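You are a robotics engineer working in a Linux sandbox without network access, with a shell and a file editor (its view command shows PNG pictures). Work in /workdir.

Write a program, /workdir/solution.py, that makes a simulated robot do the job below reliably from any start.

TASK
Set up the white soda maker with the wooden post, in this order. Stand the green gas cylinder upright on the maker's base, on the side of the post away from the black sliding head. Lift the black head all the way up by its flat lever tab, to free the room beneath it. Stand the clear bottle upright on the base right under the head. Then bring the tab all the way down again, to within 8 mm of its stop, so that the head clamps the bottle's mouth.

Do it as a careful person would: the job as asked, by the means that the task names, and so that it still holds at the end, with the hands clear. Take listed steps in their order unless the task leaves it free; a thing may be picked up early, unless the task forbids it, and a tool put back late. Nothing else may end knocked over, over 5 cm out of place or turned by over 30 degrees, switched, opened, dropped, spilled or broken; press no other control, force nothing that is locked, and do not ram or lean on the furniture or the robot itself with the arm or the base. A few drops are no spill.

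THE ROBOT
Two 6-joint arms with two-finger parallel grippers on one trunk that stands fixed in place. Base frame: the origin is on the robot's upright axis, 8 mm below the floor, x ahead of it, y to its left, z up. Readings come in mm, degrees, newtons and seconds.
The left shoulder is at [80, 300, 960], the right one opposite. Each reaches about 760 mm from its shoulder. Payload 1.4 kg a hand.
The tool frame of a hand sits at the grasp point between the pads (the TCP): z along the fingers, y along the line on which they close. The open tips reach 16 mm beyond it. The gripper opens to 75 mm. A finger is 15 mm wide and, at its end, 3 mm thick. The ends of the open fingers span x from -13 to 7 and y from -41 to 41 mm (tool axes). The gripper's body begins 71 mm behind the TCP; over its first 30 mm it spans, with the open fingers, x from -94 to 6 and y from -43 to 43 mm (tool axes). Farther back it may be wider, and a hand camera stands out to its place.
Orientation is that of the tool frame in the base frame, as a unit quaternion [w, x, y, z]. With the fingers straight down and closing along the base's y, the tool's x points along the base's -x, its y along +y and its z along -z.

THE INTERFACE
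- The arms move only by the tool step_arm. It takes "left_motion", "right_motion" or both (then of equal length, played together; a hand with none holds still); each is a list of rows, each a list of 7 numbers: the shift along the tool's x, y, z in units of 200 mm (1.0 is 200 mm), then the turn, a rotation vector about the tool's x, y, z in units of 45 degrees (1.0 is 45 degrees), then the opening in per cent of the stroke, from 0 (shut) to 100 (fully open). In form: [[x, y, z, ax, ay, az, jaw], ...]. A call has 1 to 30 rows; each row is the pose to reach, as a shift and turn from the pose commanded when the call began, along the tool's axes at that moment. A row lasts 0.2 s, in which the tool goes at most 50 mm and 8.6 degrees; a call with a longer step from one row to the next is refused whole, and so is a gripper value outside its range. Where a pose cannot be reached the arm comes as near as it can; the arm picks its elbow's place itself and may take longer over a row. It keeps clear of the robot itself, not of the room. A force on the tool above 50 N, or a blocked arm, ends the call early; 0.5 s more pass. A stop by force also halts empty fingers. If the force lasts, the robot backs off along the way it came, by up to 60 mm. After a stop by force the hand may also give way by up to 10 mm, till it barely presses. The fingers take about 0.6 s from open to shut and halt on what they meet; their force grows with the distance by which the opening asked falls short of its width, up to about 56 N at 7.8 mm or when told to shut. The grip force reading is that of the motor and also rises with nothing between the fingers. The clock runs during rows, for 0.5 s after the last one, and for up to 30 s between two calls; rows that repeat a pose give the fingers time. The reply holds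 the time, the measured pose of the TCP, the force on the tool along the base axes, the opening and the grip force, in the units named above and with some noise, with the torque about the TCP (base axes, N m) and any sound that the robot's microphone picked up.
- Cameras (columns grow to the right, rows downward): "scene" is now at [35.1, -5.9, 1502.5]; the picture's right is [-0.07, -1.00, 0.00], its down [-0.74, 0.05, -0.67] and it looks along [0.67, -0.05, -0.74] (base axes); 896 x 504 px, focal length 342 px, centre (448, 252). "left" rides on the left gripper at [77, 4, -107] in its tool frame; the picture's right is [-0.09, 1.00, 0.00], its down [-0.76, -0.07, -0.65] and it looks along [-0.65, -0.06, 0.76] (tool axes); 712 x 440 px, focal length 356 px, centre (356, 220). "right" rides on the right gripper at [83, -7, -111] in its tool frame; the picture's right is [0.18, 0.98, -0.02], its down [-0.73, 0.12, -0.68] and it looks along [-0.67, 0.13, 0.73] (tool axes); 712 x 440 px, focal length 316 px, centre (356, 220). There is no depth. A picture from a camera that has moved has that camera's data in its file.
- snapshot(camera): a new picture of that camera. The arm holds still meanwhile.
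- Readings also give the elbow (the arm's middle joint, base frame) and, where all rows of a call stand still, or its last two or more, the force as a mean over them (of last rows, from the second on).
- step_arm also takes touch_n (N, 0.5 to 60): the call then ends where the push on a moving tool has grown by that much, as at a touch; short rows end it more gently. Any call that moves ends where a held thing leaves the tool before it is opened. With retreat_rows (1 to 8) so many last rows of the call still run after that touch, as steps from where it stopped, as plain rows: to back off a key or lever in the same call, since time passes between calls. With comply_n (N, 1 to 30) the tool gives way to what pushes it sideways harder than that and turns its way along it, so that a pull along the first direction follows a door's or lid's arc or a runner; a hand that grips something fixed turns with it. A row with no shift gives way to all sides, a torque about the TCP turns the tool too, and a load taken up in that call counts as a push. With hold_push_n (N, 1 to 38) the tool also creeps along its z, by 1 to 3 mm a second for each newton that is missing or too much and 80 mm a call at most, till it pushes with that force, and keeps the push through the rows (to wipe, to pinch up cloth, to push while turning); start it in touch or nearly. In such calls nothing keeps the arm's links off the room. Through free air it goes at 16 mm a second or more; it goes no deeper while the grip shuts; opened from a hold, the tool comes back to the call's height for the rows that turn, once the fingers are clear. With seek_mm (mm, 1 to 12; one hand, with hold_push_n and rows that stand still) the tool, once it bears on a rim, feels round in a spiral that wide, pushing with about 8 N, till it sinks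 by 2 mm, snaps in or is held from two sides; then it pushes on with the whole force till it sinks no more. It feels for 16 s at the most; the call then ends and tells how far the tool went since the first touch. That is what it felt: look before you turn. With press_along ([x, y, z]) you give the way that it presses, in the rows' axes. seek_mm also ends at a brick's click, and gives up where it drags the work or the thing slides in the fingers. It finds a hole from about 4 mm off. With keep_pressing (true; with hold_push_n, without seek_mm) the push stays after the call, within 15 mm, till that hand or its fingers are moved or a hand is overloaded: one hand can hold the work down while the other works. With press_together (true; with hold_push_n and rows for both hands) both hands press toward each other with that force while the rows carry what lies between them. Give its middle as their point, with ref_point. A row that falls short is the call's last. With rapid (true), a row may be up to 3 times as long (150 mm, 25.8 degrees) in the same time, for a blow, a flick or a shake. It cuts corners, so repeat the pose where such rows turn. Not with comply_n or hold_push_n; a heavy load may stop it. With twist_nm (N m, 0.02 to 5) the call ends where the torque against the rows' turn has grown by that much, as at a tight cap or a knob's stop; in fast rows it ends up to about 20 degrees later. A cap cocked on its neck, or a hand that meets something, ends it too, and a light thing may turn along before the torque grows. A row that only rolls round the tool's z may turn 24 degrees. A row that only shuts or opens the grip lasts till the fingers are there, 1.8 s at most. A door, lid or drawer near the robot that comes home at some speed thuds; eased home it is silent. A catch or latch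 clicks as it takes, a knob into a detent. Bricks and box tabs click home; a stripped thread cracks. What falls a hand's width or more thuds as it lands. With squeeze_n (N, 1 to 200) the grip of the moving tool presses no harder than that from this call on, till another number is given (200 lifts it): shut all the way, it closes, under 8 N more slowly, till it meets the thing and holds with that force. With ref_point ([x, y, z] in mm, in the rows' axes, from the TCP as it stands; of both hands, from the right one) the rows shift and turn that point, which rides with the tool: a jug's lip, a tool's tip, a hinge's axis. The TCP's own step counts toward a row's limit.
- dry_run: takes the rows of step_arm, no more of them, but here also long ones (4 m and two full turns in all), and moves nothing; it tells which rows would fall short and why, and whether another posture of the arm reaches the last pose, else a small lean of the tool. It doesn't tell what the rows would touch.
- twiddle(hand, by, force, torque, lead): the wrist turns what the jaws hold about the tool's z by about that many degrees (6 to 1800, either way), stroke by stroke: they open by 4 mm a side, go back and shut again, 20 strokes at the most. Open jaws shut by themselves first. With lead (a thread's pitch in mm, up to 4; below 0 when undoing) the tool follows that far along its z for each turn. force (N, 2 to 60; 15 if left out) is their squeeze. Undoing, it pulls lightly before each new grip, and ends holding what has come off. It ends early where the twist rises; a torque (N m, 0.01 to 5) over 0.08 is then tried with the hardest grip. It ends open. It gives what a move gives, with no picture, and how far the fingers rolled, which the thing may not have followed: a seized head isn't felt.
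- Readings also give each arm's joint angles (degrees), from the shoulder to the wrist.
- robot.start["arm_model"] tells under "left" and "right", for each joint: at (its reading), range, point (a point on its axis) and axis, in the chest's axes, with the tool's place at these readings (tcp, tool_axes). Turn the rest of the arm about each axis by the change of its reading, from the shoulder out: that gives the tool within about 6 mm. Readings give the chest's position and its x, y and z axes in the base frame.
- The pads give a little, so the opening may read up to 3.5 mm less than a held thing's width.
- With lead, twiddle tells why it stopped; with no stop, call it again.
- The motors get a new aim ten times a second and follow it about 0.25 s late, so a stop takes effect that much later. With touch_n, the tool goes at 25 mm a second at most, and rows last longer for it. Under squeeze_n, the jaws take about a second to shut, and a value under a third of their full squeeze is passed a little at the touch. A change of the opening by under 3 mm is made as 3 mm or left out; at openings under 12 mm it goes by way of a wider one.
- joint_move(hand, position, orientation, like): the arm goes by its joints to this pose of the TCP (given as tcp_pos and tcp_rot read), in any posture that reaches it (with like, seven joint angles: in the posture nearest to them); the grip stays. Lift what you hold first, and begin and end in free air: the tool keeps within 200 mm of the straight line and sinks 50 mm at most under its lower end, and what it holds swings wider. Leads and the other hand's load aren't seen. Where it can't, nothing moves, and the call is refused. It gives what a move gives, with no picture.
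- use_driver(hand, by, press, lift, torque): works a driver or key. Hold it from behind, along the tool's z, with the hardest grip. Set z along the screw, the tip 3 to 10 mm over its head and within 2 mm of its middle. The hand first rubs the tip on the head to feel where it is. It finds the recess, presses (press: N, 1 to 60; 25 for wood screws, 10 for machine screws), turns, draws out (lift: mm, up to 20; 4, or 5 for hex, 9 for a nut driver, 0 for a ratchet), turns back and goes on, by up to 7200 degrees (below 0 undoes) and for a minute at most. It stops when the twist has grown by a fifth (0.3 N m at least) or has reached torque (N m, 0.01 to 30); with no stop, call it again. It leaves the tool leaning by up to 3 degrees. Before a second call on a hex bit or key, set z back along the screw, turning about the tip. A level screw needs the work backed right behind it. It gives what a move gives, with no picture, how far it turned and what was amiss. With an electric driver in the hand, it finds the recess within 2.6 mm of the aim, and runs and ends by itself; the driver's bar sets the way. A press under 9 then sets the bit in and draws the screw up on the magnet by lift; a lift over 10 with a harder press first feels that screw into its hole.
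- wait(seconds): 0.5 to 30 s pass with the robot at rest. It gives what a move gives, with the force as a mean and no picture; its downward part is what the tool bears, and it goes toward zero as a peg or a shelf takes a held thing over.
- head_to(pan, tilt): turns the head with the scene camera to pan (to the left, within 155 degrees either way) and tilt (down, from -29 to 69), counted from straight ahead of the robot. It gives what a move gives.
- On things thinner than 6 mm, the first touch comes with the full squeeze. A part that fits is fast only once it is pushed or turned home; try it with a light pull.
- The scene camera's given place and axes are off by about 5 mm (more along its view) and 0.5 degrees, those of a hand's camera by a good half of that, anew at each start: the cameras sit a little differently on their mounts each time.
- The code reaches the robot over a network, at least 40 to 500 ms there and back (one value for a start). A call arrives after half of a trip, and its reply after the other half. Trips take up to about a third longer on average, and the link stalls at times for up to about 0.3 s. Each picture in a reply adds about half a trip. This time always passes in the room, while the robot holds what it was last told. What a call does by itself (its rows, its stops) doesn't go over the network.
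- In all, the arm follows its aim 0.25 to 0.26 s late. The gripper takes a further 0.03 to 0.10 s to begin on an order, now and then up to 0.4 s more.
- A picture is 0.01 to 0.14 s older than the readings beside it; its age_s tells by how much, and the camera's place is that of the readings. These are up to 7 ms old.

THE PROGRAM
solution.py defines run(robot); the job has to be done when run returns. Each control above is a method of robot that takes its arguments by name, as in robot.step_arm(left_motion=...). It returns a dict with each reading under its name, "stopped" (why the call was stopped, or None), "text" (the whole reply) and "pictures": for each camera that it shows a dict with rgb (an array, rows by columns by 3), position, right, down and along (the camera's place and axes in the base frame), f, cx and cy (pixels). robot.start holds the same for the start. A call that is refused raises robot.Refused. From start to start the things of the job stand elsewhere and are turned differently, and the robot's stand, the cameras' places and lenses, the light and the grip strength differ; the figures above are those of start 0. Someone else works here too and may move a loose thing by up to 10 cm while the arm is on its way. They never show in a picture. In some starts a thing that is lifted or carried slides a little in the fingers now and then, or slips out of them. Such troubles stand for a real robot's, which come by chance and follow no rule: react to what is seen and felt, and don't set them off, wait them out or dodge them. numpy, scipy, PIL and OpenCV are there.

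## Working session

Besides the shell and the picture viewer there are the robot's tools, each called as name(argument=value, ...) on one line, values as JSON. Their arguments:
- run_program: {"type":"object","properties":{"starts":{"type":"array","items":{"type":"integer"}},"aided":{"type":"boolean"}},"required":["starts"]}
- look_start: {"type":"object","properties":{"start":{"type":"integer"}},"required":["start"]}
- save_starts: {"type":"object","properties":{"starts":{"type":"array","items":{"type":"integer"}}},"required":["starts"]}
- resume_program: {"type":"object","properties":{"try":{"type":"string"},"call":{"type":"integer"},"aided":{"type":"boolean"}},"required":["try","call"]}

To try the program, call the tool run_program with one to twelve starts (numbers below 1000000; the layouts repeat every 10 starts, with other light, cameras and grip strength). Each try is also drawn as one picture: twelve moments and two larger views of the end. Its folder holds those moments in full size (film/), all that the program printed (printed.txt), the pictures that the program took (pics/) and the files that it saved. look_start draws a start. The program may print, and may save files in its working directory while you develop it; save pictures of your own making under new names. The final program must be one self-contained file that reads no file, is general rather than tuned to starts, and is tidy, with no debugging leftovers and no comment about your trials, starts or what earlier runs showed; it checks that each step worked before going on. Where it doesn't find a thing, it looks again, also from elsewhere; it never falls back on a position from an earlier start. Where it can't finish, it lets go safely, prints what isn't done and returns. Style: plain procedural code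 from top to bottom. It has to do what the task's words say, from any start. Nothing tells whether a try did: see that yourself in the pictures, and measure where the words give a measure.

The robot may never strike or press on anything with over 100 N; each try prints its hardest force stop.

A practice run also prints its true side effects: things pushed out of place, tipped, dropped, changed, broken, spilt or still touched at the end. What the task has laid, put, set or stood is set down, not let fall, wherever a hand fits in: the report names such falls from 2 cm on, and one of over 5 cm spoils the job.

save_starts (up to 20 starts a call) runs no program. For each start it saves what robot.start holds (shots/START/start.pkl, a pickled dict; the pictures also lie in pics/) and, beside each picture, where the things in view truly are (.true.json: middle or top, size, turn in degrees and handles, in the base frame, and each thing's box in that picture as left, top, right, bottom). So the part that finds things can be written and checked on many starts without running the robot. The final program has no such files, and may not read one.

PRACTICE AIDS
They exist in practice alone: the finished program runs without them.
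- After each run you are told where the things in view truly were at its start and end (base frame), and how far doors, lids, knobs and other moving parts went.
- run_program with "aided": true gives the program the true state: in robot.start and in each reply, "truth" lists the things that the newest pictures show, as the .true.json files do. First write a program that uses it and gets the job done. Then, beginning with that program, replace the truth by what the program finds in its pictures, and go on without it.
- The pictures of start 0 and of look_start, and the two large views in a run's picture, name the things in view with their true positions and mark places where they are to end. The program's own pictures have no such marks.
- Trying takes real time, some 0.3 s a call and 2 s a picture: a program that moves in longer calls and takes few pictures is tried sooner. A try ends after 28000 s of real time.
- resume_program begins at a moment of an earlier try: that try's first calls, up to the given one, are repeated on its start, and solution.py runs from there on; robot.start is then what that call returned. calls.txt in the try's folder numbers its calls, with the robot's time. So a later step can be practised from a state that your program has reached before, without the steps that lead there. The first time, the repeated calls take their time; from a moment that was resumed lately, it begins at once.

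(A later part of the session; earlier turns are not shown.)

run_program(starts=[400,401,402,403,404,405,406,407,408,409])

```text
start 400: the program ran to its end; ended at 500 s after 269 calls; force stops 0; side effects: none; picture: runs/055_start400/film.png
truly, at the start (base frame, mm): gas cylinder middle [581.0, -206.0, 1021.0], turned 48.0 degrees; soda maker gas cylinder bay top [740.0, -89.0, 908.0], turned -163.0 degrees; soda maker sealing head middle [698.0, 54.0, 1122.0], slid to 44.0 (shut 0.0, open 44.0); soda bottle middle [593.0, 137.0, 988.0], turned 102.0 degrees; soda maker bottle stand top [703.0, 36.0, 908.0], turned -163.0 degrees
truly, at the end (base frame, mm): gas cylinder middle [743.0, -88.0, 1041.0], turned 60.0 degrees; soda maker gas cylinder bay top [742.0, -87.0, 908.0], turned -163.0 degrees; soda maker sealing head middle [699.0, 56.0, 1122.0], slid to 44.0 (shut 0.0, open 44.0); soda bottle middle [704.0, 37.0, 1008.0], turned 112.0 degrees; soda maker bottle stand top [704.0, 37.0, 908.0], turned -163.0 degrees
truly, parts that move: soda maker sealing head slides from 0 (shut) to 44 (open) mm: 44 at the start, -0 to 44 on the way, 44 at the end; soda maker gas button slides from 0 (shut) to 6 (open) mm: -0 at the start, -0 to -0 on the way, -0 at the end
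The soda maker is set up.

start 401: the program ran to its end; ended at 382 s after 247 calls; force stops 0; side effects: none; picture: runs/055_start401/film.png
truly, at the start (base frame, mm): gas cylinder middle [621.0, -129.0, 1022.0], turned -151.0 degrees; soda maker gas cylinder bay top [762.0, -82.0, 910.0], turned -159.0 degrees; soda maker sealing head middle [710.0, 57.0, 1124.0], slid to 44.0 (shut 0.0, open 44.0); soda bottle middle [551.0, 133.0, 990.0], turned -40.0 degrees; soda maker bottle stand top [716.0, 39.0, 910.0], turned -159.0 degrees
truly, at the end (base frame, mm): gas cylinder middle [761.0, -85.0, 1042.0], turned -154.0 degrees; soda maker gas cylinder bay top [762.0, -82.0, 910.0], turned -160.0 degrees; soda maker sealing head middle [710.0, 57.0, 1124.0], slid to 44.0 (shut 0.0, open 44.0); soda bottle middle [721.0, 36.0, 1010.0], turned -28.0 degrees; soda maker bottle stand top [717.0, 40.0, 910.0], turned -160.0 degrees
truly, parts that move: soda maker sealing head slides from 0 (shut) to 44 (open) mm: 44 at the start, -0 to 44 on the way, 44 at the end; soda maker gas button slides from 0 (shut) to 6 (open) mm: -0 at the start, -0 to -0 on the way, -0 at the end
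The soda maker is set up.

start 402: the program ran to its end; ended at 388 s after 249 calls; force stops 0; side effects: none; picture: runs/055_start402/film.png
truly, at the start (base frame, mm): gas cylinder middle [577.0, -262.0, 1013.0], turned -79.0 degrees; soda maker gas cylinder bay top [651.0, -39.0, 900.0], turned -163.0 degrees; soda maker sealing head middle [608.0, 104.0, 1114.0], slid to 44.0 (shut 0.0, open 44.0); soda bottle middle [516.0, 332.0, 980.0], turned 132.0 degrees; soda maker bottle stand top [614.0, 86.0, 900.0], turned -163.0 degrees; can of lager middle [792.0, -237.0, 955.0], turned 157.0 degrees; soda maker middle [631.0, 28.0, 1048.0], turned -163.0 degrees
truly, at the end (base frame, mm): gas cylinder middle [649.0, -41.0, 1033.0], turned -44.0 degrees; soda maker gas cylinder bay top [651.0, -39.0, 900.0], turned -163.0 degrees; soda maker sealing head middle [609.0, 104.0, 1114.0], slid to 44.0 (shut 0.0, open 44.0); soda bottle middle [617.0, 86.0, 1000.0], turned 114.0 degrees; soda maker bottle stand top [614.0, 86.0, 900.0], turned -163.0 degrees
truly, parts that move: soda maker sealing head slides from 0 (shut) to 44 (open) mm: 44 at the start, -0 to 44 on the way, 44 at the end; soda maker gas button slides from 0 (shut) to 6 (open) mm: -0 at the start, -0 to -0 on the way, -0 at the end
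The soda maker is set up.

start 403: the program ran to its end; ended at 454 s after 281 calls; force stops 0; side effects: none; picture: runs/055_start403/film.png
truly, at the start (base frame, mm): gas cylinder middle [704.0, -235.0, 1016.0], turned 87.0 degrees; soda maker gas cylinder bay top [707.0, -6.0, 904.0], turned -176.0 degrees; soda maker sealing head middle [695.0, 143.0, 1118.0], slid to 44.0 (shut 0.0, open 44.0); soda bottle middle [515.0, 351.0, 984.0], turned 152.0 degrees; soda maker bottle stand top [697.0, 124.0, 904.0], turned -176.0 degrees; mayonnaise jar middle [562.0, -164.0, 947.0], turned 169.0 degrees; lid middle [562.0, -164.0, 1005.0], turned 169.0 degrees
truly, at the end (base frame, mm): gas cylinder middle [705.0, -11.0, 1036.0], turned 64.0 degrees; soda maker gas cylinder bay top [707.0, -6.0, 904.0], turned -176.0 degrees; soda maker sealing head middle [696.0, 143.0, 1118.0], slid to 44.0 (shut 0.0, open 44.0); soda bottle middle [697.0, 120.0, 1004.0], turned 168.0 degrees; soda maker bottle stand top [697.0, 124.0, 904.0], turned -176.0 degrees
truly, parts that move: soda maker sealing head slides from 0 (shut) to 44 (open) mm: 44 at the start, -0 to 44 on the way, 44 at the end; soda maker gas button slides from 0 (shut) to 6 (open) mm: -0 at the start, -0 to -0 on the way, -0 at the end
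The soda maker is set up.

start 404: the program ran to its end; ended at 381 s after 254 calls; force stops 0; side effects: none; picture: runs/055_start404/film.png
truly, at the start (base frame, mm): gas cylinder middle [638.0, -397.0, 1004.0], turned 74.0 degrees; soda maker gas cylinder bay top [687.0, -277.0, 892.0], turned 176.0 degrees; soda maker sealing head middle [697.0, -128.0, 1106.0], slid to 44.0 (shut 0.0, open 44.0); soda bottle middle [595.0, 38.0, 972.0], turned 24.0 degrees; soda maker bottle stand top [695.0, -147.0, 892.0], turned 176.0 degrees
truly, at the end (base frame, mm): gas cylinder middle [687.0, -278.0, 1024.0], turned 107.0 degrees; soda maker gas cylinder bay top [687.0, -275.0, 892.0], turned 177.0 degrees; soda maker sealing head middle [695.0, -127.0, 1106.0], slid to 44.0 (shut 0.0, open 44.0); soda bottle middle [695.0, -146.0, 992.0], turned 12.0 degrees; soda maker bottle stand top [694.0, -146.0, 892.0], turned 177.0 degrees
truly, parts that move: soda maker sealing head slides from 0 (shut) to 44 (open) mm: 44 at the start, -0 to 44 on the way, 44 at the end; soda maker gas button slides from 0 (shut) to 6 (open) mm: -0 at the start, -0 to -0 on the way, -0 at the end
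The soda maker is set up.

start 405: the program ran to its end; ended at 468 s after 262 calls; force stops 0; side effects: none; picture: runs/055_start405/film.png
truly, at the start (base frame, mm): gas cylinder middle [680.0, -354.0, 1020.0], turned -15.0 degrees; soda maker gas cylinder bay top [674.0, -222.0, 908.0], turned 175.0 degrees; soda maker sealing head middle [688.0, -74.0, 1122.0], slid to 44.0 (shut 0.0, open 44.0); soda bottle middle [647.0, 132.0, 988.0], turned 92.0 degrees; soda maker bottle stand top [686.0, -93.0, 908.0], turned 175.0 degrees; long life milk carton middle [511.0, -428.0, 989.0], turned 29.0 degrees; lid middle [511.0, -428.0, 1089.0], turned 29.0 degrees; soda maker middle [681.0, -152.0, 1055.0], turned 175.0 degrees
truly, at the end (base frame, mm): gas cylinder middle [672.0, -224.0, 1040.0], turned 46.0 degrees; soda maker gas cylinder bay top [674.0, -222.0, 908.0], turned 175.0 degrees; soda maker sealing head middle [688.0, -73.0, 1122.0], slid to 44.0 (shut 0.0, open 44.0); soda bottle middle [686.0, -95.0, 1008.0], turned 56.0 degrees; soda maker bottle stand top [686.0, -92.0, 908.0], turned 175.0 degrees; long life milk carton middle [511.0, -428.0, 989.0], turned 29.0 degrees; lid middle [511.0, -428.0, 1089.0], turned 29.0 degrees
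truly, parts that move: soda maker sealing head slides from 0 (shut) to 44 (open) mm: 44 at the start, -0 to 44 on the way, 44 at the end; soda maker gas button slides from 0 (shut) to 6 (open) mm: -0 at the start, -0 to -0 on the way, -0 at the end
The soda maker is set up.

start 406: the program ran to its end; ended at 522 s after 319 calls; force stops 0; side effects: none; picture: runs/055_start406/film.png
truly, at the start (base frame, mm): gas cylinder middle [638.0, -476.0, 1009.0], turned -72.0 degrees; soda maker gas cylinder bay top [663.0, -271.0, 896.0], turned 176.0 degrees; soda maker sealing head middle [673.0, -122.0, 1110.0], slid to 44.0 (shut 0.0, open 44.0); soda bottle middle [520.0, -21.0, 976.0], turned -134.0 degrees; soda maker bottle stand top [672.0, -141.0, 896.0], turned 176.0 degrees; soda maker middle [667.0, -201.0, 1044.0], turned 176.0 degrees; soda maker gas button middle [670.0, -171.0, 1216.0], slid to -0.0 (shut 0.0, open 6.0)
truly, at the end (base frame, mm): gas cylinder middle [662.0, -271.0, 1029.0], turned -36.0 degrees; soda maker gas cylinder bay top [663.0, -270.0, 896.0], turned 176.0 degrees; soda maker sealing head middle [674.0, -122.0, 1110.0], slid to 44.0 (shut 0.0, open 44.0); soda bottle middle [672.0, -141.0, 996.0], turned -163.0 degrees; soda maker bottle stand top [672.0, -141.0, 896.0], turned 176.0 degrees
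truly, parts that move: soda maker sealing head slides from 0 (shut) to 44 (open) mm: 44 at the start, -0 to 44 on the way, 44 at the end; soda maker gas button slides from 0 (shut) to 6 (open) mm: -0 at the start, -0 to -0 on the way, -0 at the end
Broke off: stopped in row 7 (right hand): the held thing left the tool; the commanded pose is now the measured one.
Broke off: stopped in row 7 (right hand): the held thing left the tool; the commanded pose is now the measured one.
The soda maker is set up.

start 407: the program ran to its end; ended at 410 s after 247 calls; force stops 0; side effects: none; picture: runs/055_start407/film.png
truly, at the start (base frame, mm): gas cylinder middle [676.0, -291.0, 1018.0], turned -83.0 degrees; soda maker gas cylinder bay top [708.0, -195.0, 906.0], turned -170.0 degrees; soda maker sealing head middle [681.0, -48.0, 1120.0], slid to 44.0 (shut 0.0, open 44.0); soda bottle middle [516.0, 8.0, 986.0], turned 13.0 degrees; soda maker bottle stand top [685.0, -67.0, 906.0], turned -170.0 degrees; soda maker middle [695.0, -126.0, 1053.0], turned -170.0 degrees
truly, at the end (base frame, mm): gas cylinder middle [707.0, -197.0, 1038.0], turned -57.0 degrees; soda maker gas cylinder bay top [707.0, -195.0, 906.0], turned -170.0 degrees; soda maker sealing head middle [681.0, -48.0, 1120.0], slid to 44.0 (shut 0.0, open 44.0); soda bottle middle [686.0, -69.0, 1006.0], turned 3.0 degrees; soda maker bottle stand top [684.0, -67.0, 906.0], turned -170.0 degrees
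truly, parts that move: soda maker sealing head slides from 0 (shut) to 44 (open) mm: 44 at the start, -0 to 44 on the way, 44 at the end; soda maker gas button slides from 0 (shut) to 6 (open) mm: -0 at the start, -0 to -0 on the way, -0 at the end
The soda maker is set up.

start 408: the program ran to its end; ended at 453 s after 310 calls; force stops 0; side effects: none; picture: runs/055_start408/film.png
truly, at the start (base frame, mm): gas cylinder middle [613.0, -166.0, 1018.0], turned -65.0 degrees; soda maker gas cylinder bay top [674.0, 24.0, 906.0], turned -174.0 degrees; soda maker sealing head middle [660.0, 172.0, 1120.0], slid to 44.0 (shut 0.0, open 44.0); soda bottle middle [500.0, 212.0, 986.0], turned 176.0 degrees; soda maker bottle stand top [662.0, 153.0, 906.0], turned -174.0 degrees; tin of beetroot middle [770.0, -254.0, 941.0], turned 155.0 degrees; muscade spice jar middle [719.0, 323.0, 932.0], turned -137.0 degrees
truly, at the end (base frame, mm): gas cylinder middle [674.0, 21.0, 1038.0], turned -40.0 degrees; soda maker gas cylinder bay top [674.0, 24.0, 906.0], turned -174.0 degrees; soda maker sealing head middle [660.0, 172.0, 1120.0], slid to 44.0 (shut 0.0, open 44.0); soda bottle middle [661.0, 155.0, 1006.0], turned 160.0 degrees; soda maker bottle stand top [662.0, 153.0, 906.0], turned -174.0 degrees
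truly, parts that move: soda maker sealing head slides from 0 (shut) to 44 (open) mm: 44 at the start, -0 to 44 on the way, 44 at the end; soda maker gas button slides from 0 (shut) to 6 (open) mm: -0 at the start, -0 to -0 on the way, -0 at the end
Broke off: stopped in row 5 (right hand): the held thing left the tool; the commanded pose is now the measured one.
The soda maker is set up.

start 409: the program ran to its end; ended at 555 s after 321 calls; force stops 0; side effects: none; picture: runs/055_start409/film.png
truly, at the start (base frame, mm): gas cylinder middle [585.0, -247.0, 1013.0], turned -11.0 degrees; soda maker gas cylinder bay top [720.0, 12.0, 901.0], turned -179.0 degrees; soda maker sealing head middle [717.0, 161.0, 1115.0], slid to 44.0 (shut 0.0, open 44.0); soda bottle middle [645.0, 314.0, 981.0], turned 94.0 degrees; soda maker bottle stand top [717.0, 142.0, 901.0], turned -179.0 degrees; tin of tomatoes middle [742.0, -255.0, 936.0], turned 34.0 degrees; soda maker middle [719.0, 82.0, 1048.0], turned -179.0 degrees
truly, at the end (base frame, mm): gas cylinder middle [719.0, 12.0, 1033.0], turned 8.0 degrees; soda maker gas cylinder bay top [720.0, 13.0, 901.0], turned -179.0 degrees; soda maker sealing head middle [717.0, 162.0, 1115.0], slid to 44.0 (shut 0.0, open 44.0); soda bottle middle [718.0, 144.0, 1001.0], turned 93.0 degrees; soda maker bottle stand top [717.0, 143.0, 901.0], turned -179.0 degrees
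truly, parts that move: soda maker sealing head slides from 0 (shut) to 44 (open) mm: 44 at the start, -0 to 44 on the way, 44 at the end; soda maker gas button slides from 0 (shut) to 6 (open) mm: -0 at the start, -0 to -0 on the way, -0 at the end
Broke off: stopped (right hand): the held thing left the tool; the commanded pose is now the measured one.
The soda maker is set up.
```

View /workdir/runs/055_start406/film.png

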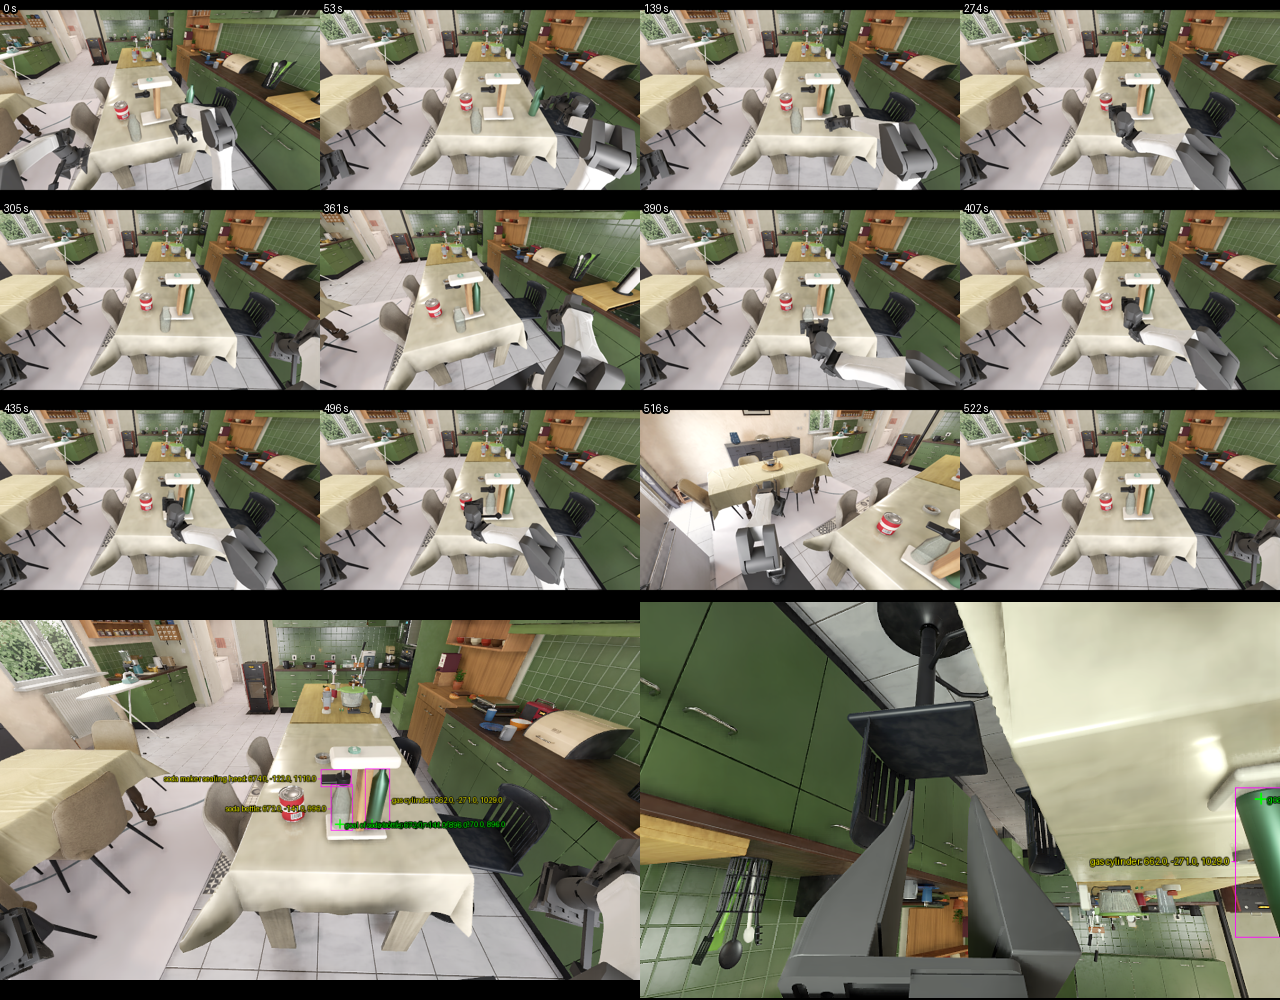

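View /workdir/runs/055_start405/film.png

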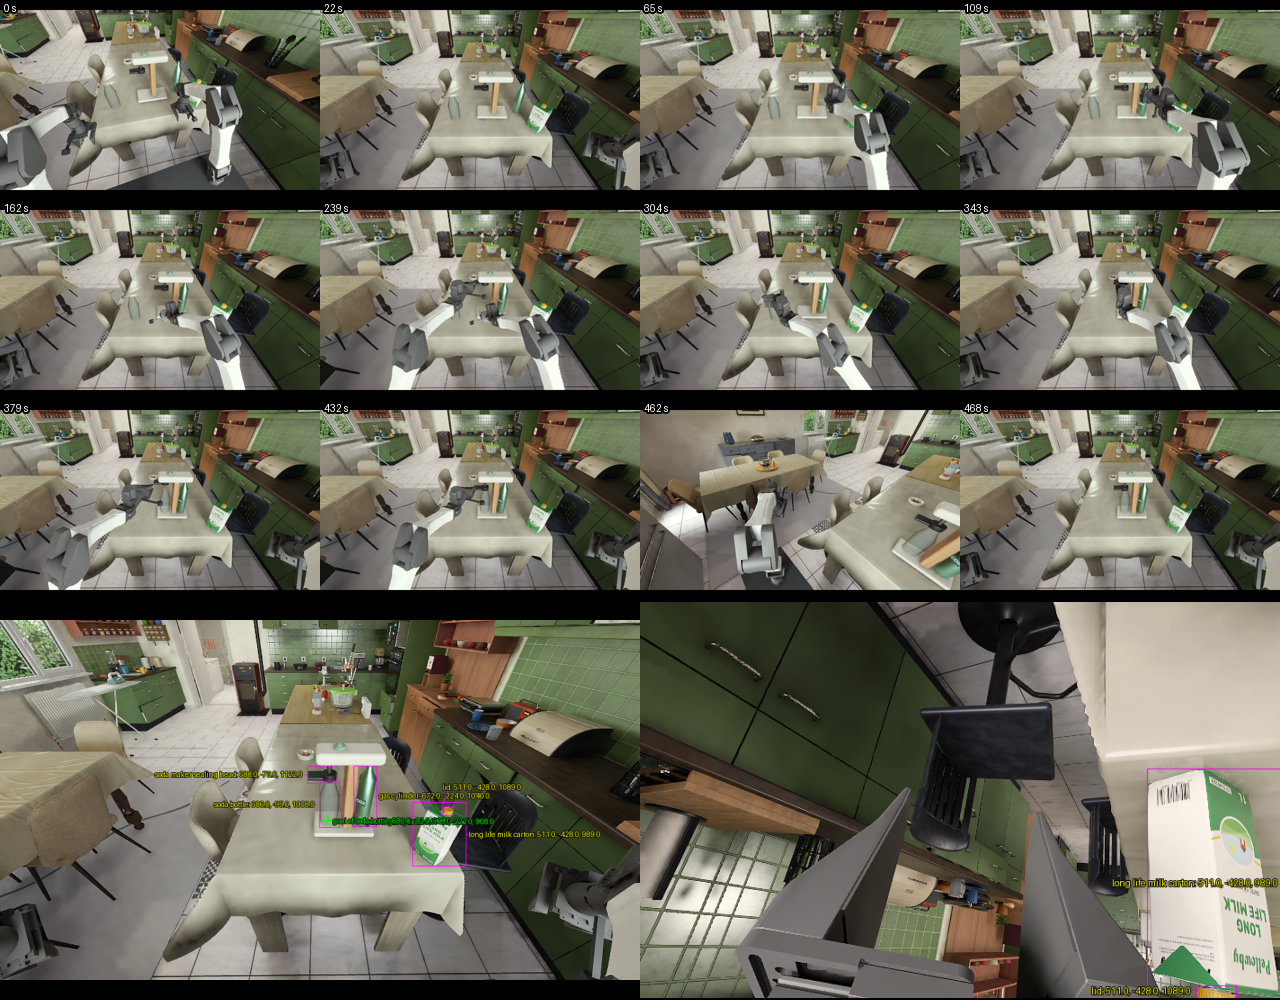

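```bash
cd /workdir; md5sum solution.py dev/final_a.py; ls runs/055_start406/film; python3 - <<'E'
import cv2,glob,numpy as np
t=[]
for d in sorted(glob.glob('/workdir/runs/055_*')):
    im=cv2.imread(d+'/film.png')[680:900,170:490].copy(); cv2.putText(im,d[-3:],(4,16),0,0.55,(0,0,255),2); t.append(im)
t+=[t[0]*0]*2
cv2.imwrite('/tmp/r.png',np.vstack([np.hstack(t[i:i+4]) for i in (0,4,8)]))
E
grep -n "left the tool" runs/055_*/calls.txt | cut -c1-160
```

```text
0e319b046364386a9d6f0153eb41cbd1  solution.py
0e319b046364386a9d6f0153eb41cbd1  dev/final_a.py
00_0s.png
01_53s.png
02_139s.png
03_274s.png
04_305s.png
05_361s.png
06_390s.png
07_407s.png
08_435s.png
09_496s.png
10_516s.png
11_522s.png
```

View /tmp/r.png

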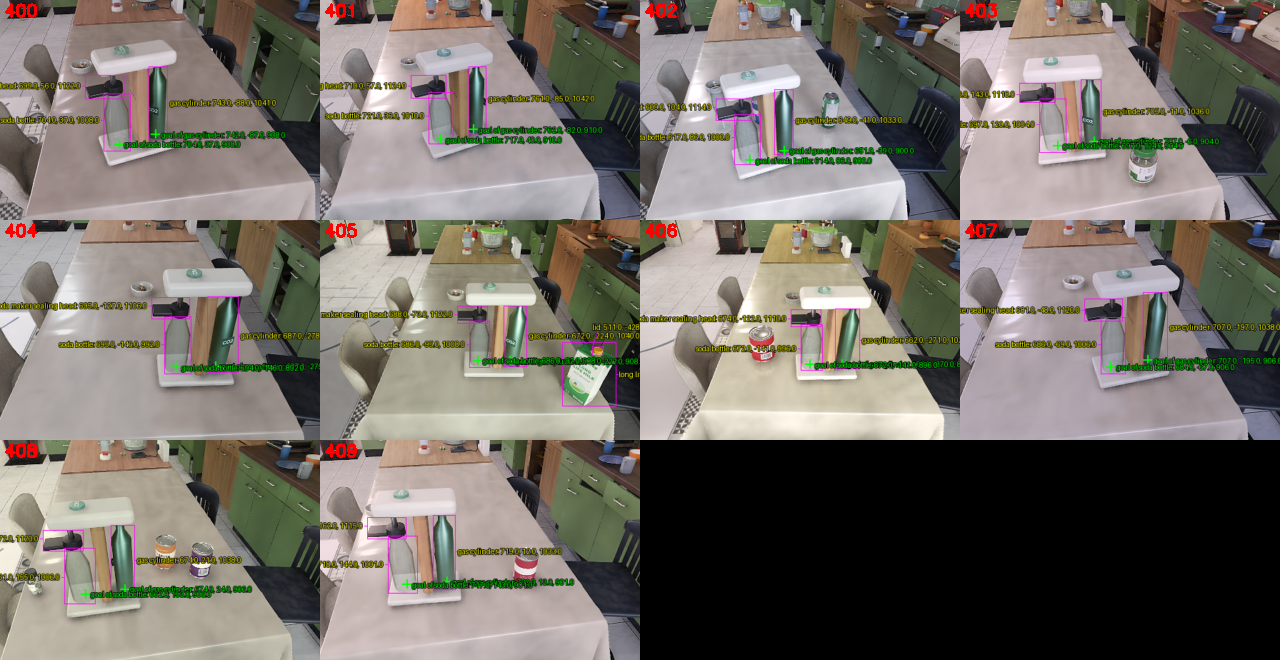

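run_program(starts=[81230,81341,81452,81563,81674,81785,81896,81907,82018,82129])

```text
start 81230: the program ran to its end; ended at 389 s after 254 calls; force stops 0; side effects: none; picture: runs/056_start81230/film.png
truly, at the start (base frame, mm): gas cylinder middle [581.0, -206.0, 1021.0], turned 48.0 degrees; soda maker gas cylinder bay top [740.0, -89.0, 908.0], turned -163.0 degrees; soda maker sealing head middle [698.0, 54.0, 1122.0], slid to 44.0 (shut 0.0, open 44.0); soda bottle middle [593.0, 137.0, 988.0], turned 102.0 degrees; soda maker bottle stand top [703.0, 36.0, 908.0], turned -163.0 degrees
truly, at the end (base frame, mm): gas cylinder middle [741.0, -89.0, 1041.0], turned 56.0 degrees; soda maker gas cylinder bay top [741.0, -88.0, 908.0], turned -164.0 degrees; soda maker sealing head middle [698.0, 55.0, 1122.0], slid to 44.0 (shut 0.0, open 44.0); soda bottle middle [705.0, 36.0, 1008.0], turned 90.0 degrees; soda maker bottle stand top [704.0, 36.0, 908.0], turned -164.0 degrees
truly, parts that move: soda maker sealing head slides from 0 (shut) to 44 (open) mm: 44 at the start, -0 to 44 on the way, 44 at the end; soda maker gas button slides from 0 (shut) to 6 (open) mm: -0 at the start, -0 to -0 on the way, -0 at the end
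The soda maker is set up.

start 81341: the program ran to its end; ended at 397 s after 259 calls; force stops 0; side effects: none; picture: runs/056_start81341/film.png
truly, at the start (base frame, mm): gas cylinder middle [621.0, -129.0, 1022.0], turned -151.0 degrees; soda maker gas cylinder bay top [762.0, -82.0, 910.0], turned -159.0 degrees; soda maker sealing head middle [710.0, 57.0, 1124.0], slid to 44.0 (shut 0.0, open 44.0); soda bottle middle [551.0, 133.0, 990.0], turned -40.0 degrees; soda maker bottle stand top [716.0, 39.0, 910.0], turned -159.0 degrees
truly, at the end (base frame, mm): gas cylinder middle [762.0, -84.0, 1042.0], turned -147.0 degrees; soda maker gas cylinder bay top [763.0, -82.0, 910.0], turned -160.0 degrees; soda maker sealing head middle [711.0, 58.0, 1124.0], slid to 44.0 (shut 0.0, open 44.0); soda bottle middle [721.0, 37.0, 1010.0], turned -28.0 degrees; soda maker bottle stand top [718.0, 40.0, 910.0], turned -160.0 degrees
truly, parts that move: soda maker sealing head slides from 0 (shut) to 44 (open) mm: 44 at the start, 0 to 44 on the way, 44 at the end; soda maker gas button slides from 0 (shut) to 6 (open) mm: -0 at the start, -0 to -0 on the way, -0 at the end
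The soda maker is set up.

start 81452: the program ran to its end; ended at 470 s after 274 calls; force stops 0; side effects: none; picture: runs/056_start81452/film.png
truly, at the start (base frame, mm): gas cylinder middle [577.0, -262.0, 1013.0], turned -79.0 degrees; soda maker gas cylinder bay top [651.0, -39.0, 900.0], turned -163.0 degrees; soda maker sealing head middle [608.0, 104.0, 1114.0], slid to 44.0 (shut 0.0, open 44.0); soda bottle middle [516.0, 332.0, 980.0], turned 132.0 degrees; soda maker bottle stand top [614.0, 86.0, 900.0], turned -163.0 degrees; can of lager middle [792.0, -237.0, 955.0], turned 157.0 degrees; soda maker middle [631.0, 28.0, 1048.0], turned -163.0 degrees
truly, at the end (base frame, mm): gas cylinder middle [650.0, -40.0, 1033.0], turned -45.0 degrees; soda maker gas cylinder bay top [652.0, -39.0, 900.0], turned -164.0 degrees; soda maker sealing head middle [609.0, 104.0, 1114.0], slid to 44.0 (shut 0.0, open 44.0); soda bottle middle [614.0, 87.0, 1000.0], turned 114.0 degrees; soda maker bottle stand top [615.0, 86.0, 900.0], turned -164.0 degrees
truly, parts that move: soda maker sealing head slides from 0 (shut) to 44 (open) mm: 44 at the start, -0 to 44 on the way, 44 at the end; soda maker gas button slides from 0 (shut) to 6 (open) mm: -0 at the start, -0 to -0 on the way, -0 at the end
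The soda maker is set up.

start 81563: the program ran to its end; ended at 523 s after 277 calls; force stops 0; side effects: none; picture: runs/056_start81563/film.png
truly, at the start (base frame, mm): gas cylinder middle [704.0, -235.0, 1016.0], turned 87.0 degrees; soda maker gas cylinder bay top [707.0, -6.0, 904.0], turned -176.0 degrees; soda maker sealing head middle [695.0, 143.0, 1118.0], slid to 44.0 (shut 0.0, open 44.0); soda bottle middle [515.0, 351.0, 984.0], turned 152.0 degrees; soda maker bottle stand top [697.0, 124.0, 904.0], turned -176.0 degrees; mayonnaise jar middle [562.0, -164.0, 947.0], turned 169.0 degrees; lid middle [562.0, -164.0, 1005.0], turned 169.0 degrees
truly, at the end (base frame, mm): gas cylinder middle [703.0, -8.0, 1036.0], turned 62.0 degrees; soda maker gas cylinder bay top [708.0, -5.0, 904.0], turned -175.0 degrees; soda maker sealing head middle [696.0, 143.0, 1118.0], slid to 44.0 (shut 0.0, open 44.0); soda bottle middle [698.0, 124.0, 1004.0], turned 170.0 degrees; soda maker bottle stand top [697.0, 124.0, 904.0], turned -175.0 degrees
truly, parts that move: soda maker sealing head slides from 0 (shut) to 44 (open) mm: 44 at the start, -0 to 44 on the way, 44 at the end; soda maker gas button slides from 0 (shut) to 6 (open) mm: -0 at the start, -0 to -0 on the way, -0 at the end
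The soda maker is set up.

start 81674: the program ran to its end; ended at 364 s after 247 calls; force stops 0; side effects: none; picture: runs/056_start81674/film.png
truly, at the start (base frame, mm): gas cylinder middle [638.0, -397.0, 1004.0], turned 74.0 degrees; soda maker gas cylinder bay top [687.0, -277.0, 892.0], turned 176.0 degrees; soda maker sealing head middle [697.0, -128.0, 1106.0], slid to 44.0 (shut 0.0, open 44.0); soda bottle middle [595.0, 38.0, 972.0], turned 24.0 degrees; soda maker bottle stand top [695.0, -147.0, 892.0], turned 176.0 degrees
truly, at the end (base frame, mm): gas cylinder middle [688.0, -278.0, 1024.0], turned 107.0 degrees; soda maker gas cylinder bay top [687.0, -276.0, 892.0], turned 176.0 degrees; soda maker sealing head middle [697.0, -128.0, 1106.0], slid to 44.0 (shut 0.0, open 44.0); soda bottle middle [694.0, -146.0, 992.0], turned 14.0 degrees; soda maker bottle stand top [695.0, -147.0, 892.0], turned 176.0 degrees
truly, parts that move: soda maker sealing head slides from 0 (shut) to 44 (open) mm: 44 at the start, -0 to 44 on the way, 44 at the end; soda maker gas button slides from 0 (shut) to 6 (open) mm: -0 at the start, -0 to -0 on the way, -0 at the end
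The soda maker is set up.

start 81785: the program ran to its end; ended at 499 s after 280 calls; force stops 0; side effects: none; picture: runs/056_start81785/film.png
truly, at the start (base frame, mm): gas cylinder middle [680.0, -354.0, 1020.0], turned -15.0 degrees; soda maker gas cylinder bay top [674.0, -222.0, 908.0], turned 175.0 degrees; soda maker sealing head middle [688.0, -74.0, 1122.0], slid to 44.0 (shut 0.0, open 44.0); soda bottle middle [647.0, 132.0, 988.0], turned 92.0 degrees; soda maker bottle stand top [686.0, -93.0, 908.0], turned 175.0 degrees; long life milk carton middle [511.0, -428.0, 989.0], turned 29.0 degrees; lid middle [511.0, -428.0, 1089.0], turned 29.0 degrees; soda maker middle [681.0, -152.0, 1055.0], turned 175.0 degrees
truly, at the end (base frame, mm): gas cylinder middle [671.0, -225.0, 1040.0], turned 49.0 degrees; soda maker gas cylinder bay top [675.0, -220.0, 908.0], turned 175.0 degrees; soda maker sealing head middle [688.0, -72.0, 1122.0], slid to 44.0 (shut 0.0, open 44.0); soda bottle middle [687.0, -94.0, 1008.0], turned 56.0 degrees; soda maker bottle stand top [686.0, -91.0, 908.0], turned 175.0 degrees; long life milk carton middle [511.0, -428.0, 989.0], turned 29.0 degrees; lid middle [511.0, -428.0, 1089.0], turned 29.0 degrees
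truly, parts that move: soda maker sealing head slides from 0 (shut) to 44 (open) mm: 44 at the start, -0 to 44 on the way, 44 at the end; soda maker gas button slides from 0 (shut) to 6 (open) mm: -0 at the start, -0 to -0 on the way, -0 at the end
The soda maker is set up.

start 81896: the program ran to its end; ended at 426 s after 241 calls; force stops 0; side effects: none; picture: runs/056_start81896/film.png
truly, at the start (base frame, mm): gas cylinder middle [638.0, -476.0, 1009.0], turned -72.0 degrees; soda maker gas cylinder bay top [663.0, -271.0, 896.0], turned 176.0 degrees; soda maker sealing head middle [673.0, -122.0, 1110.0], slid to 44.0 (shut 0.0, open 44.0); soda bottle middle [520.0, -21.0, 976.0], turned -134.0 degrees; soda maker bottle stand top [672.0, -141.0, 896.0], turned 176.0 degrees; soda maker middle [667.0, -201.0, 1044.0], turned 176.0 degrees; soda maker gas button middle [670.0, -171.0, 1216.0], slid to -0.0 (shut 0.0, open 6.0)
truly, at the end (base frame, mm): gas cylinder middle [659.0, -271.0, 1029.0], turned -35.0 degrees; soda maker gas cylinder bay top [663.0, -271.0, 896.0], turned 176.0 degrees; soda maker sealing head middle [673.0, -122.0, 1110.0], slid to 44.0 (shut 0.0, open 44.0); soda bottle middle [672.0, -143.0, 996.0], turned -146.0 degrees; soda maker bottle stand top [671.0, -141.0, 896.0], turned 176.0 degrees
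truly, parts that move: soda maker sealing head slides from 0 (shut) to 44 (open) mm: 44 at the start, 0 to 44 on the way, 44 at the end; soda maker gas button slides from 0 (shut) to 6 (open) mm: -0 at the start, -0 to -0 on the way, -0 at the end
The soda maker is set up.

start 81907: the program ran to its end; ended at 426 s after 273 calls; force stops 0; side effects: none; picture: runs/056_start81907/film.png
truly, at the start (base frame, mm): gas cylinder middle [676.0, -291.0, 1018.0], turned -83.0 degrees; soda maker gas cylinder bay top [708.0, -195.0, 906.0], turned -170.0 degrees; soda maker sealing head middle [681.0, -48.0, 1120.0], slid to 44.0 (shut 0.0, open 44.0); soda bottle middle [516.0, 8.0, 986.0], turned 13.0 degrees; soda maker bottle stand top [685.0, -67.0, 906.0], turned -170.0 degrees; can of chickpeas middle [523.0, -228.0, 941.0], turned -106.0 degrees; tin of sauerkraut middle [812.0, 172.0, 945.0], turned -136.0 degrees
truly, at the end (base frame, mm): gas cylinder middle [705.0, -193.0, 1038.0], turned -65.0 degrees; soda maker gas cylinder bay top [707.0, -194.0, 906.0], turned -169.0 degrees; soda maker sealing head middle [680.0, -47.0, 1120.0], slid to 44.0 (shut 0.0, open 44.0); soda bottle middle [682.0, -68.0, 1006.0], turned 8.0 degrees; soda maker bottle stand top [684.0, -66.0, 906.0], turned -169.0 degrees; can of chickpeas middle [523.0, -228.0, 941.0], turned -106.0 degrees
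truly, parts that move: soda maker sealing head slides from 0 (shut) to 44 (open) mm: 44 at the start, -0 to 44 on the way, 44 at the end; soda maker gas button slides from 0 (shut) to 6 (open) mm: -0 at the start, -0 to -0 on the way, -0 at the end
The soda maker is set up.

start 82018: the program ran to its end; ended at 491 s after 254 calls; force stops 0; side effects: none; picture: runs/056_start82018/film.png
truly, at the start (base frame, mm): gas cylinder middle [613.0, -166.0, 1018.0], turned -65.0 degrees; soda maker gas cylinder bay top [674.0, 24.0, 906.0], turned -174.0 degrees; soda maker sealing head middle [660.0, 172.0, 1120.0], slid to 44.0 (shut 0.0, open 44.0); soda bottle middle [500.0, 212.0, 986.0], turned 176.0 degrees; soda maker bottle stand top [662.0, 153.0, 906.0], turned -174.0 degrees; tin of beetroot middle [770.0, -254.0, 941.0], turned 155.0 degrees; muscade spice jar middle [719.0, 323.0, 932.0], turned -137.0 degrees
truly, at the end (base frame, mm): gas cylinder middle [674.0, 19.0, 1038.0], turned -47.0 degrees; soda maker gas cylinder bay top [674.0, 24.0, 906.0], turned -174.0 degrees; soda maker sealing head middle [660.0, 173.0, 1120.0], slid to 44.0 (shut 0.0, open 44.0); soda bottle middle [659.0, 153.0, 1006.0], turned 160.0 degrees; soda maker bottle stand top [662.0, 154.0, 906.0], turned -174.0 degrees
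truly, parts that move: soda maker sealing head slides from 0 (shut) to 44 (open) mm: 44 at the start, -0 to 44 on the way, 44 at the end; soda maker gas button slides from 0 (shut) to 6 (open) mm: -0 at the start, -0 to -0 on the way, -0 at the end
The soda maker is set up.

start 82129: the program ran to its end; ended at 432 s after 257 calls; force stops 0; side effects: none; picture: runs/056_start82129/film.png
truly, at the start (base frame, mm): gas cylinder middle [585.0, -247.0, 1013.0], turned -11.0 degrees; soda maker gas cylinder bay top [720.0, 12.0, 901.0], turned -179.0 degrees; soda maker sealing head middle [717.0, 161.0, 1115.0], slid to 44.0 (shut 0.0, open 44.0); soda bottle middle [645.0, 314.0, 981.0], turned 94.0 degrees; soda maker bottle stand top [717.0, 142.0, 901.0], turned -179.0 degrees; tin of tomatoes middle [742.0, -255.0, 936.0], turned 34.0 degrees; soda maker middle [719.0, 82.0, 1048.0], turned -179.0 degrees
truly, at the end (base frame, mm): gas cylinder middle [717.0, 10.0, 1033.0], turned 11.0 degrees; soda maker gas cylinder bay top [720.0, 12.0, 901.0], turned -179.0 degrees; soda maker sealing head middle [717.0, 161.0, 1115.0], slid to 44.0 (shut 0.0, open 44.0); soda bottle middle [719.0, 143.0, 1001.0], turned 93.0 degrees; soda maker bottle stand top [717.0, 142.0, 901.0], turned -179.0 degrees
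truly, parts that move: soda maker sealing head slides from 0 (shut) to 44 (open) mm: 44 at the start, -0 to 44 on the way, 44 at the end; soda maker gas button slides from 0 (shut) to 6 (open) mm: -0 at the start, -0 to -0 on the way, -0 at the end
The soda maker is set up.
```

```bash
cd /workdir; md5sum solution.py dev/final_a.py; grep -nE "open\(|truth|pickle" solution.py; python3 - <<'E'
import cv2,glob,numpy as np
t=[]
for d in sorted(glob.glob('/workdir/runs/056_*')):
    im=cv2.imread(d+'/film.png')[680:900,170:490].copy(); cv2.putText(im,d[-5:],(4,16),0,0.55,(0,0,255),2); t.append(im)
t+=[t[0]*0]*2
cv2.imwrite('/tmp/r.png',np.vstack([np.hstack(t[i:i+4]) for i in (0,4,8)]))
E
```

```text
0e319b046364386a9d6f0153eb41cbd1  solution.py
0e319b046364386a9d6f0153eb41cbd1  dev/final_a.py
```

View /tmp/r.png

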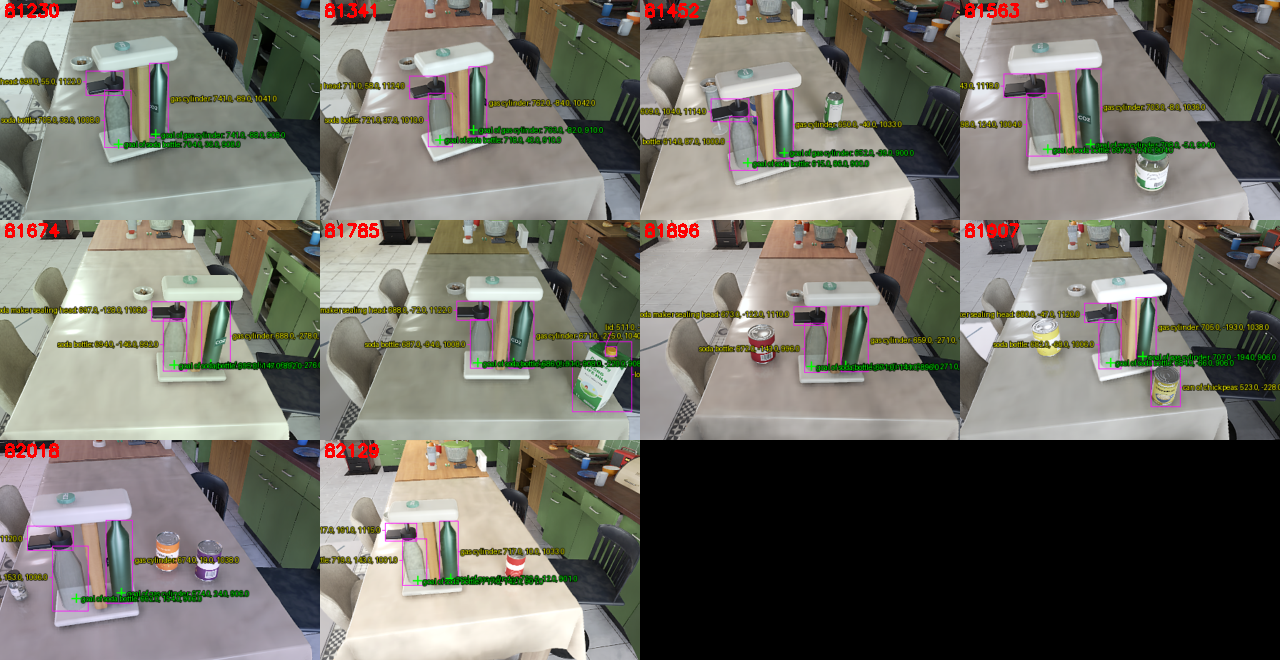

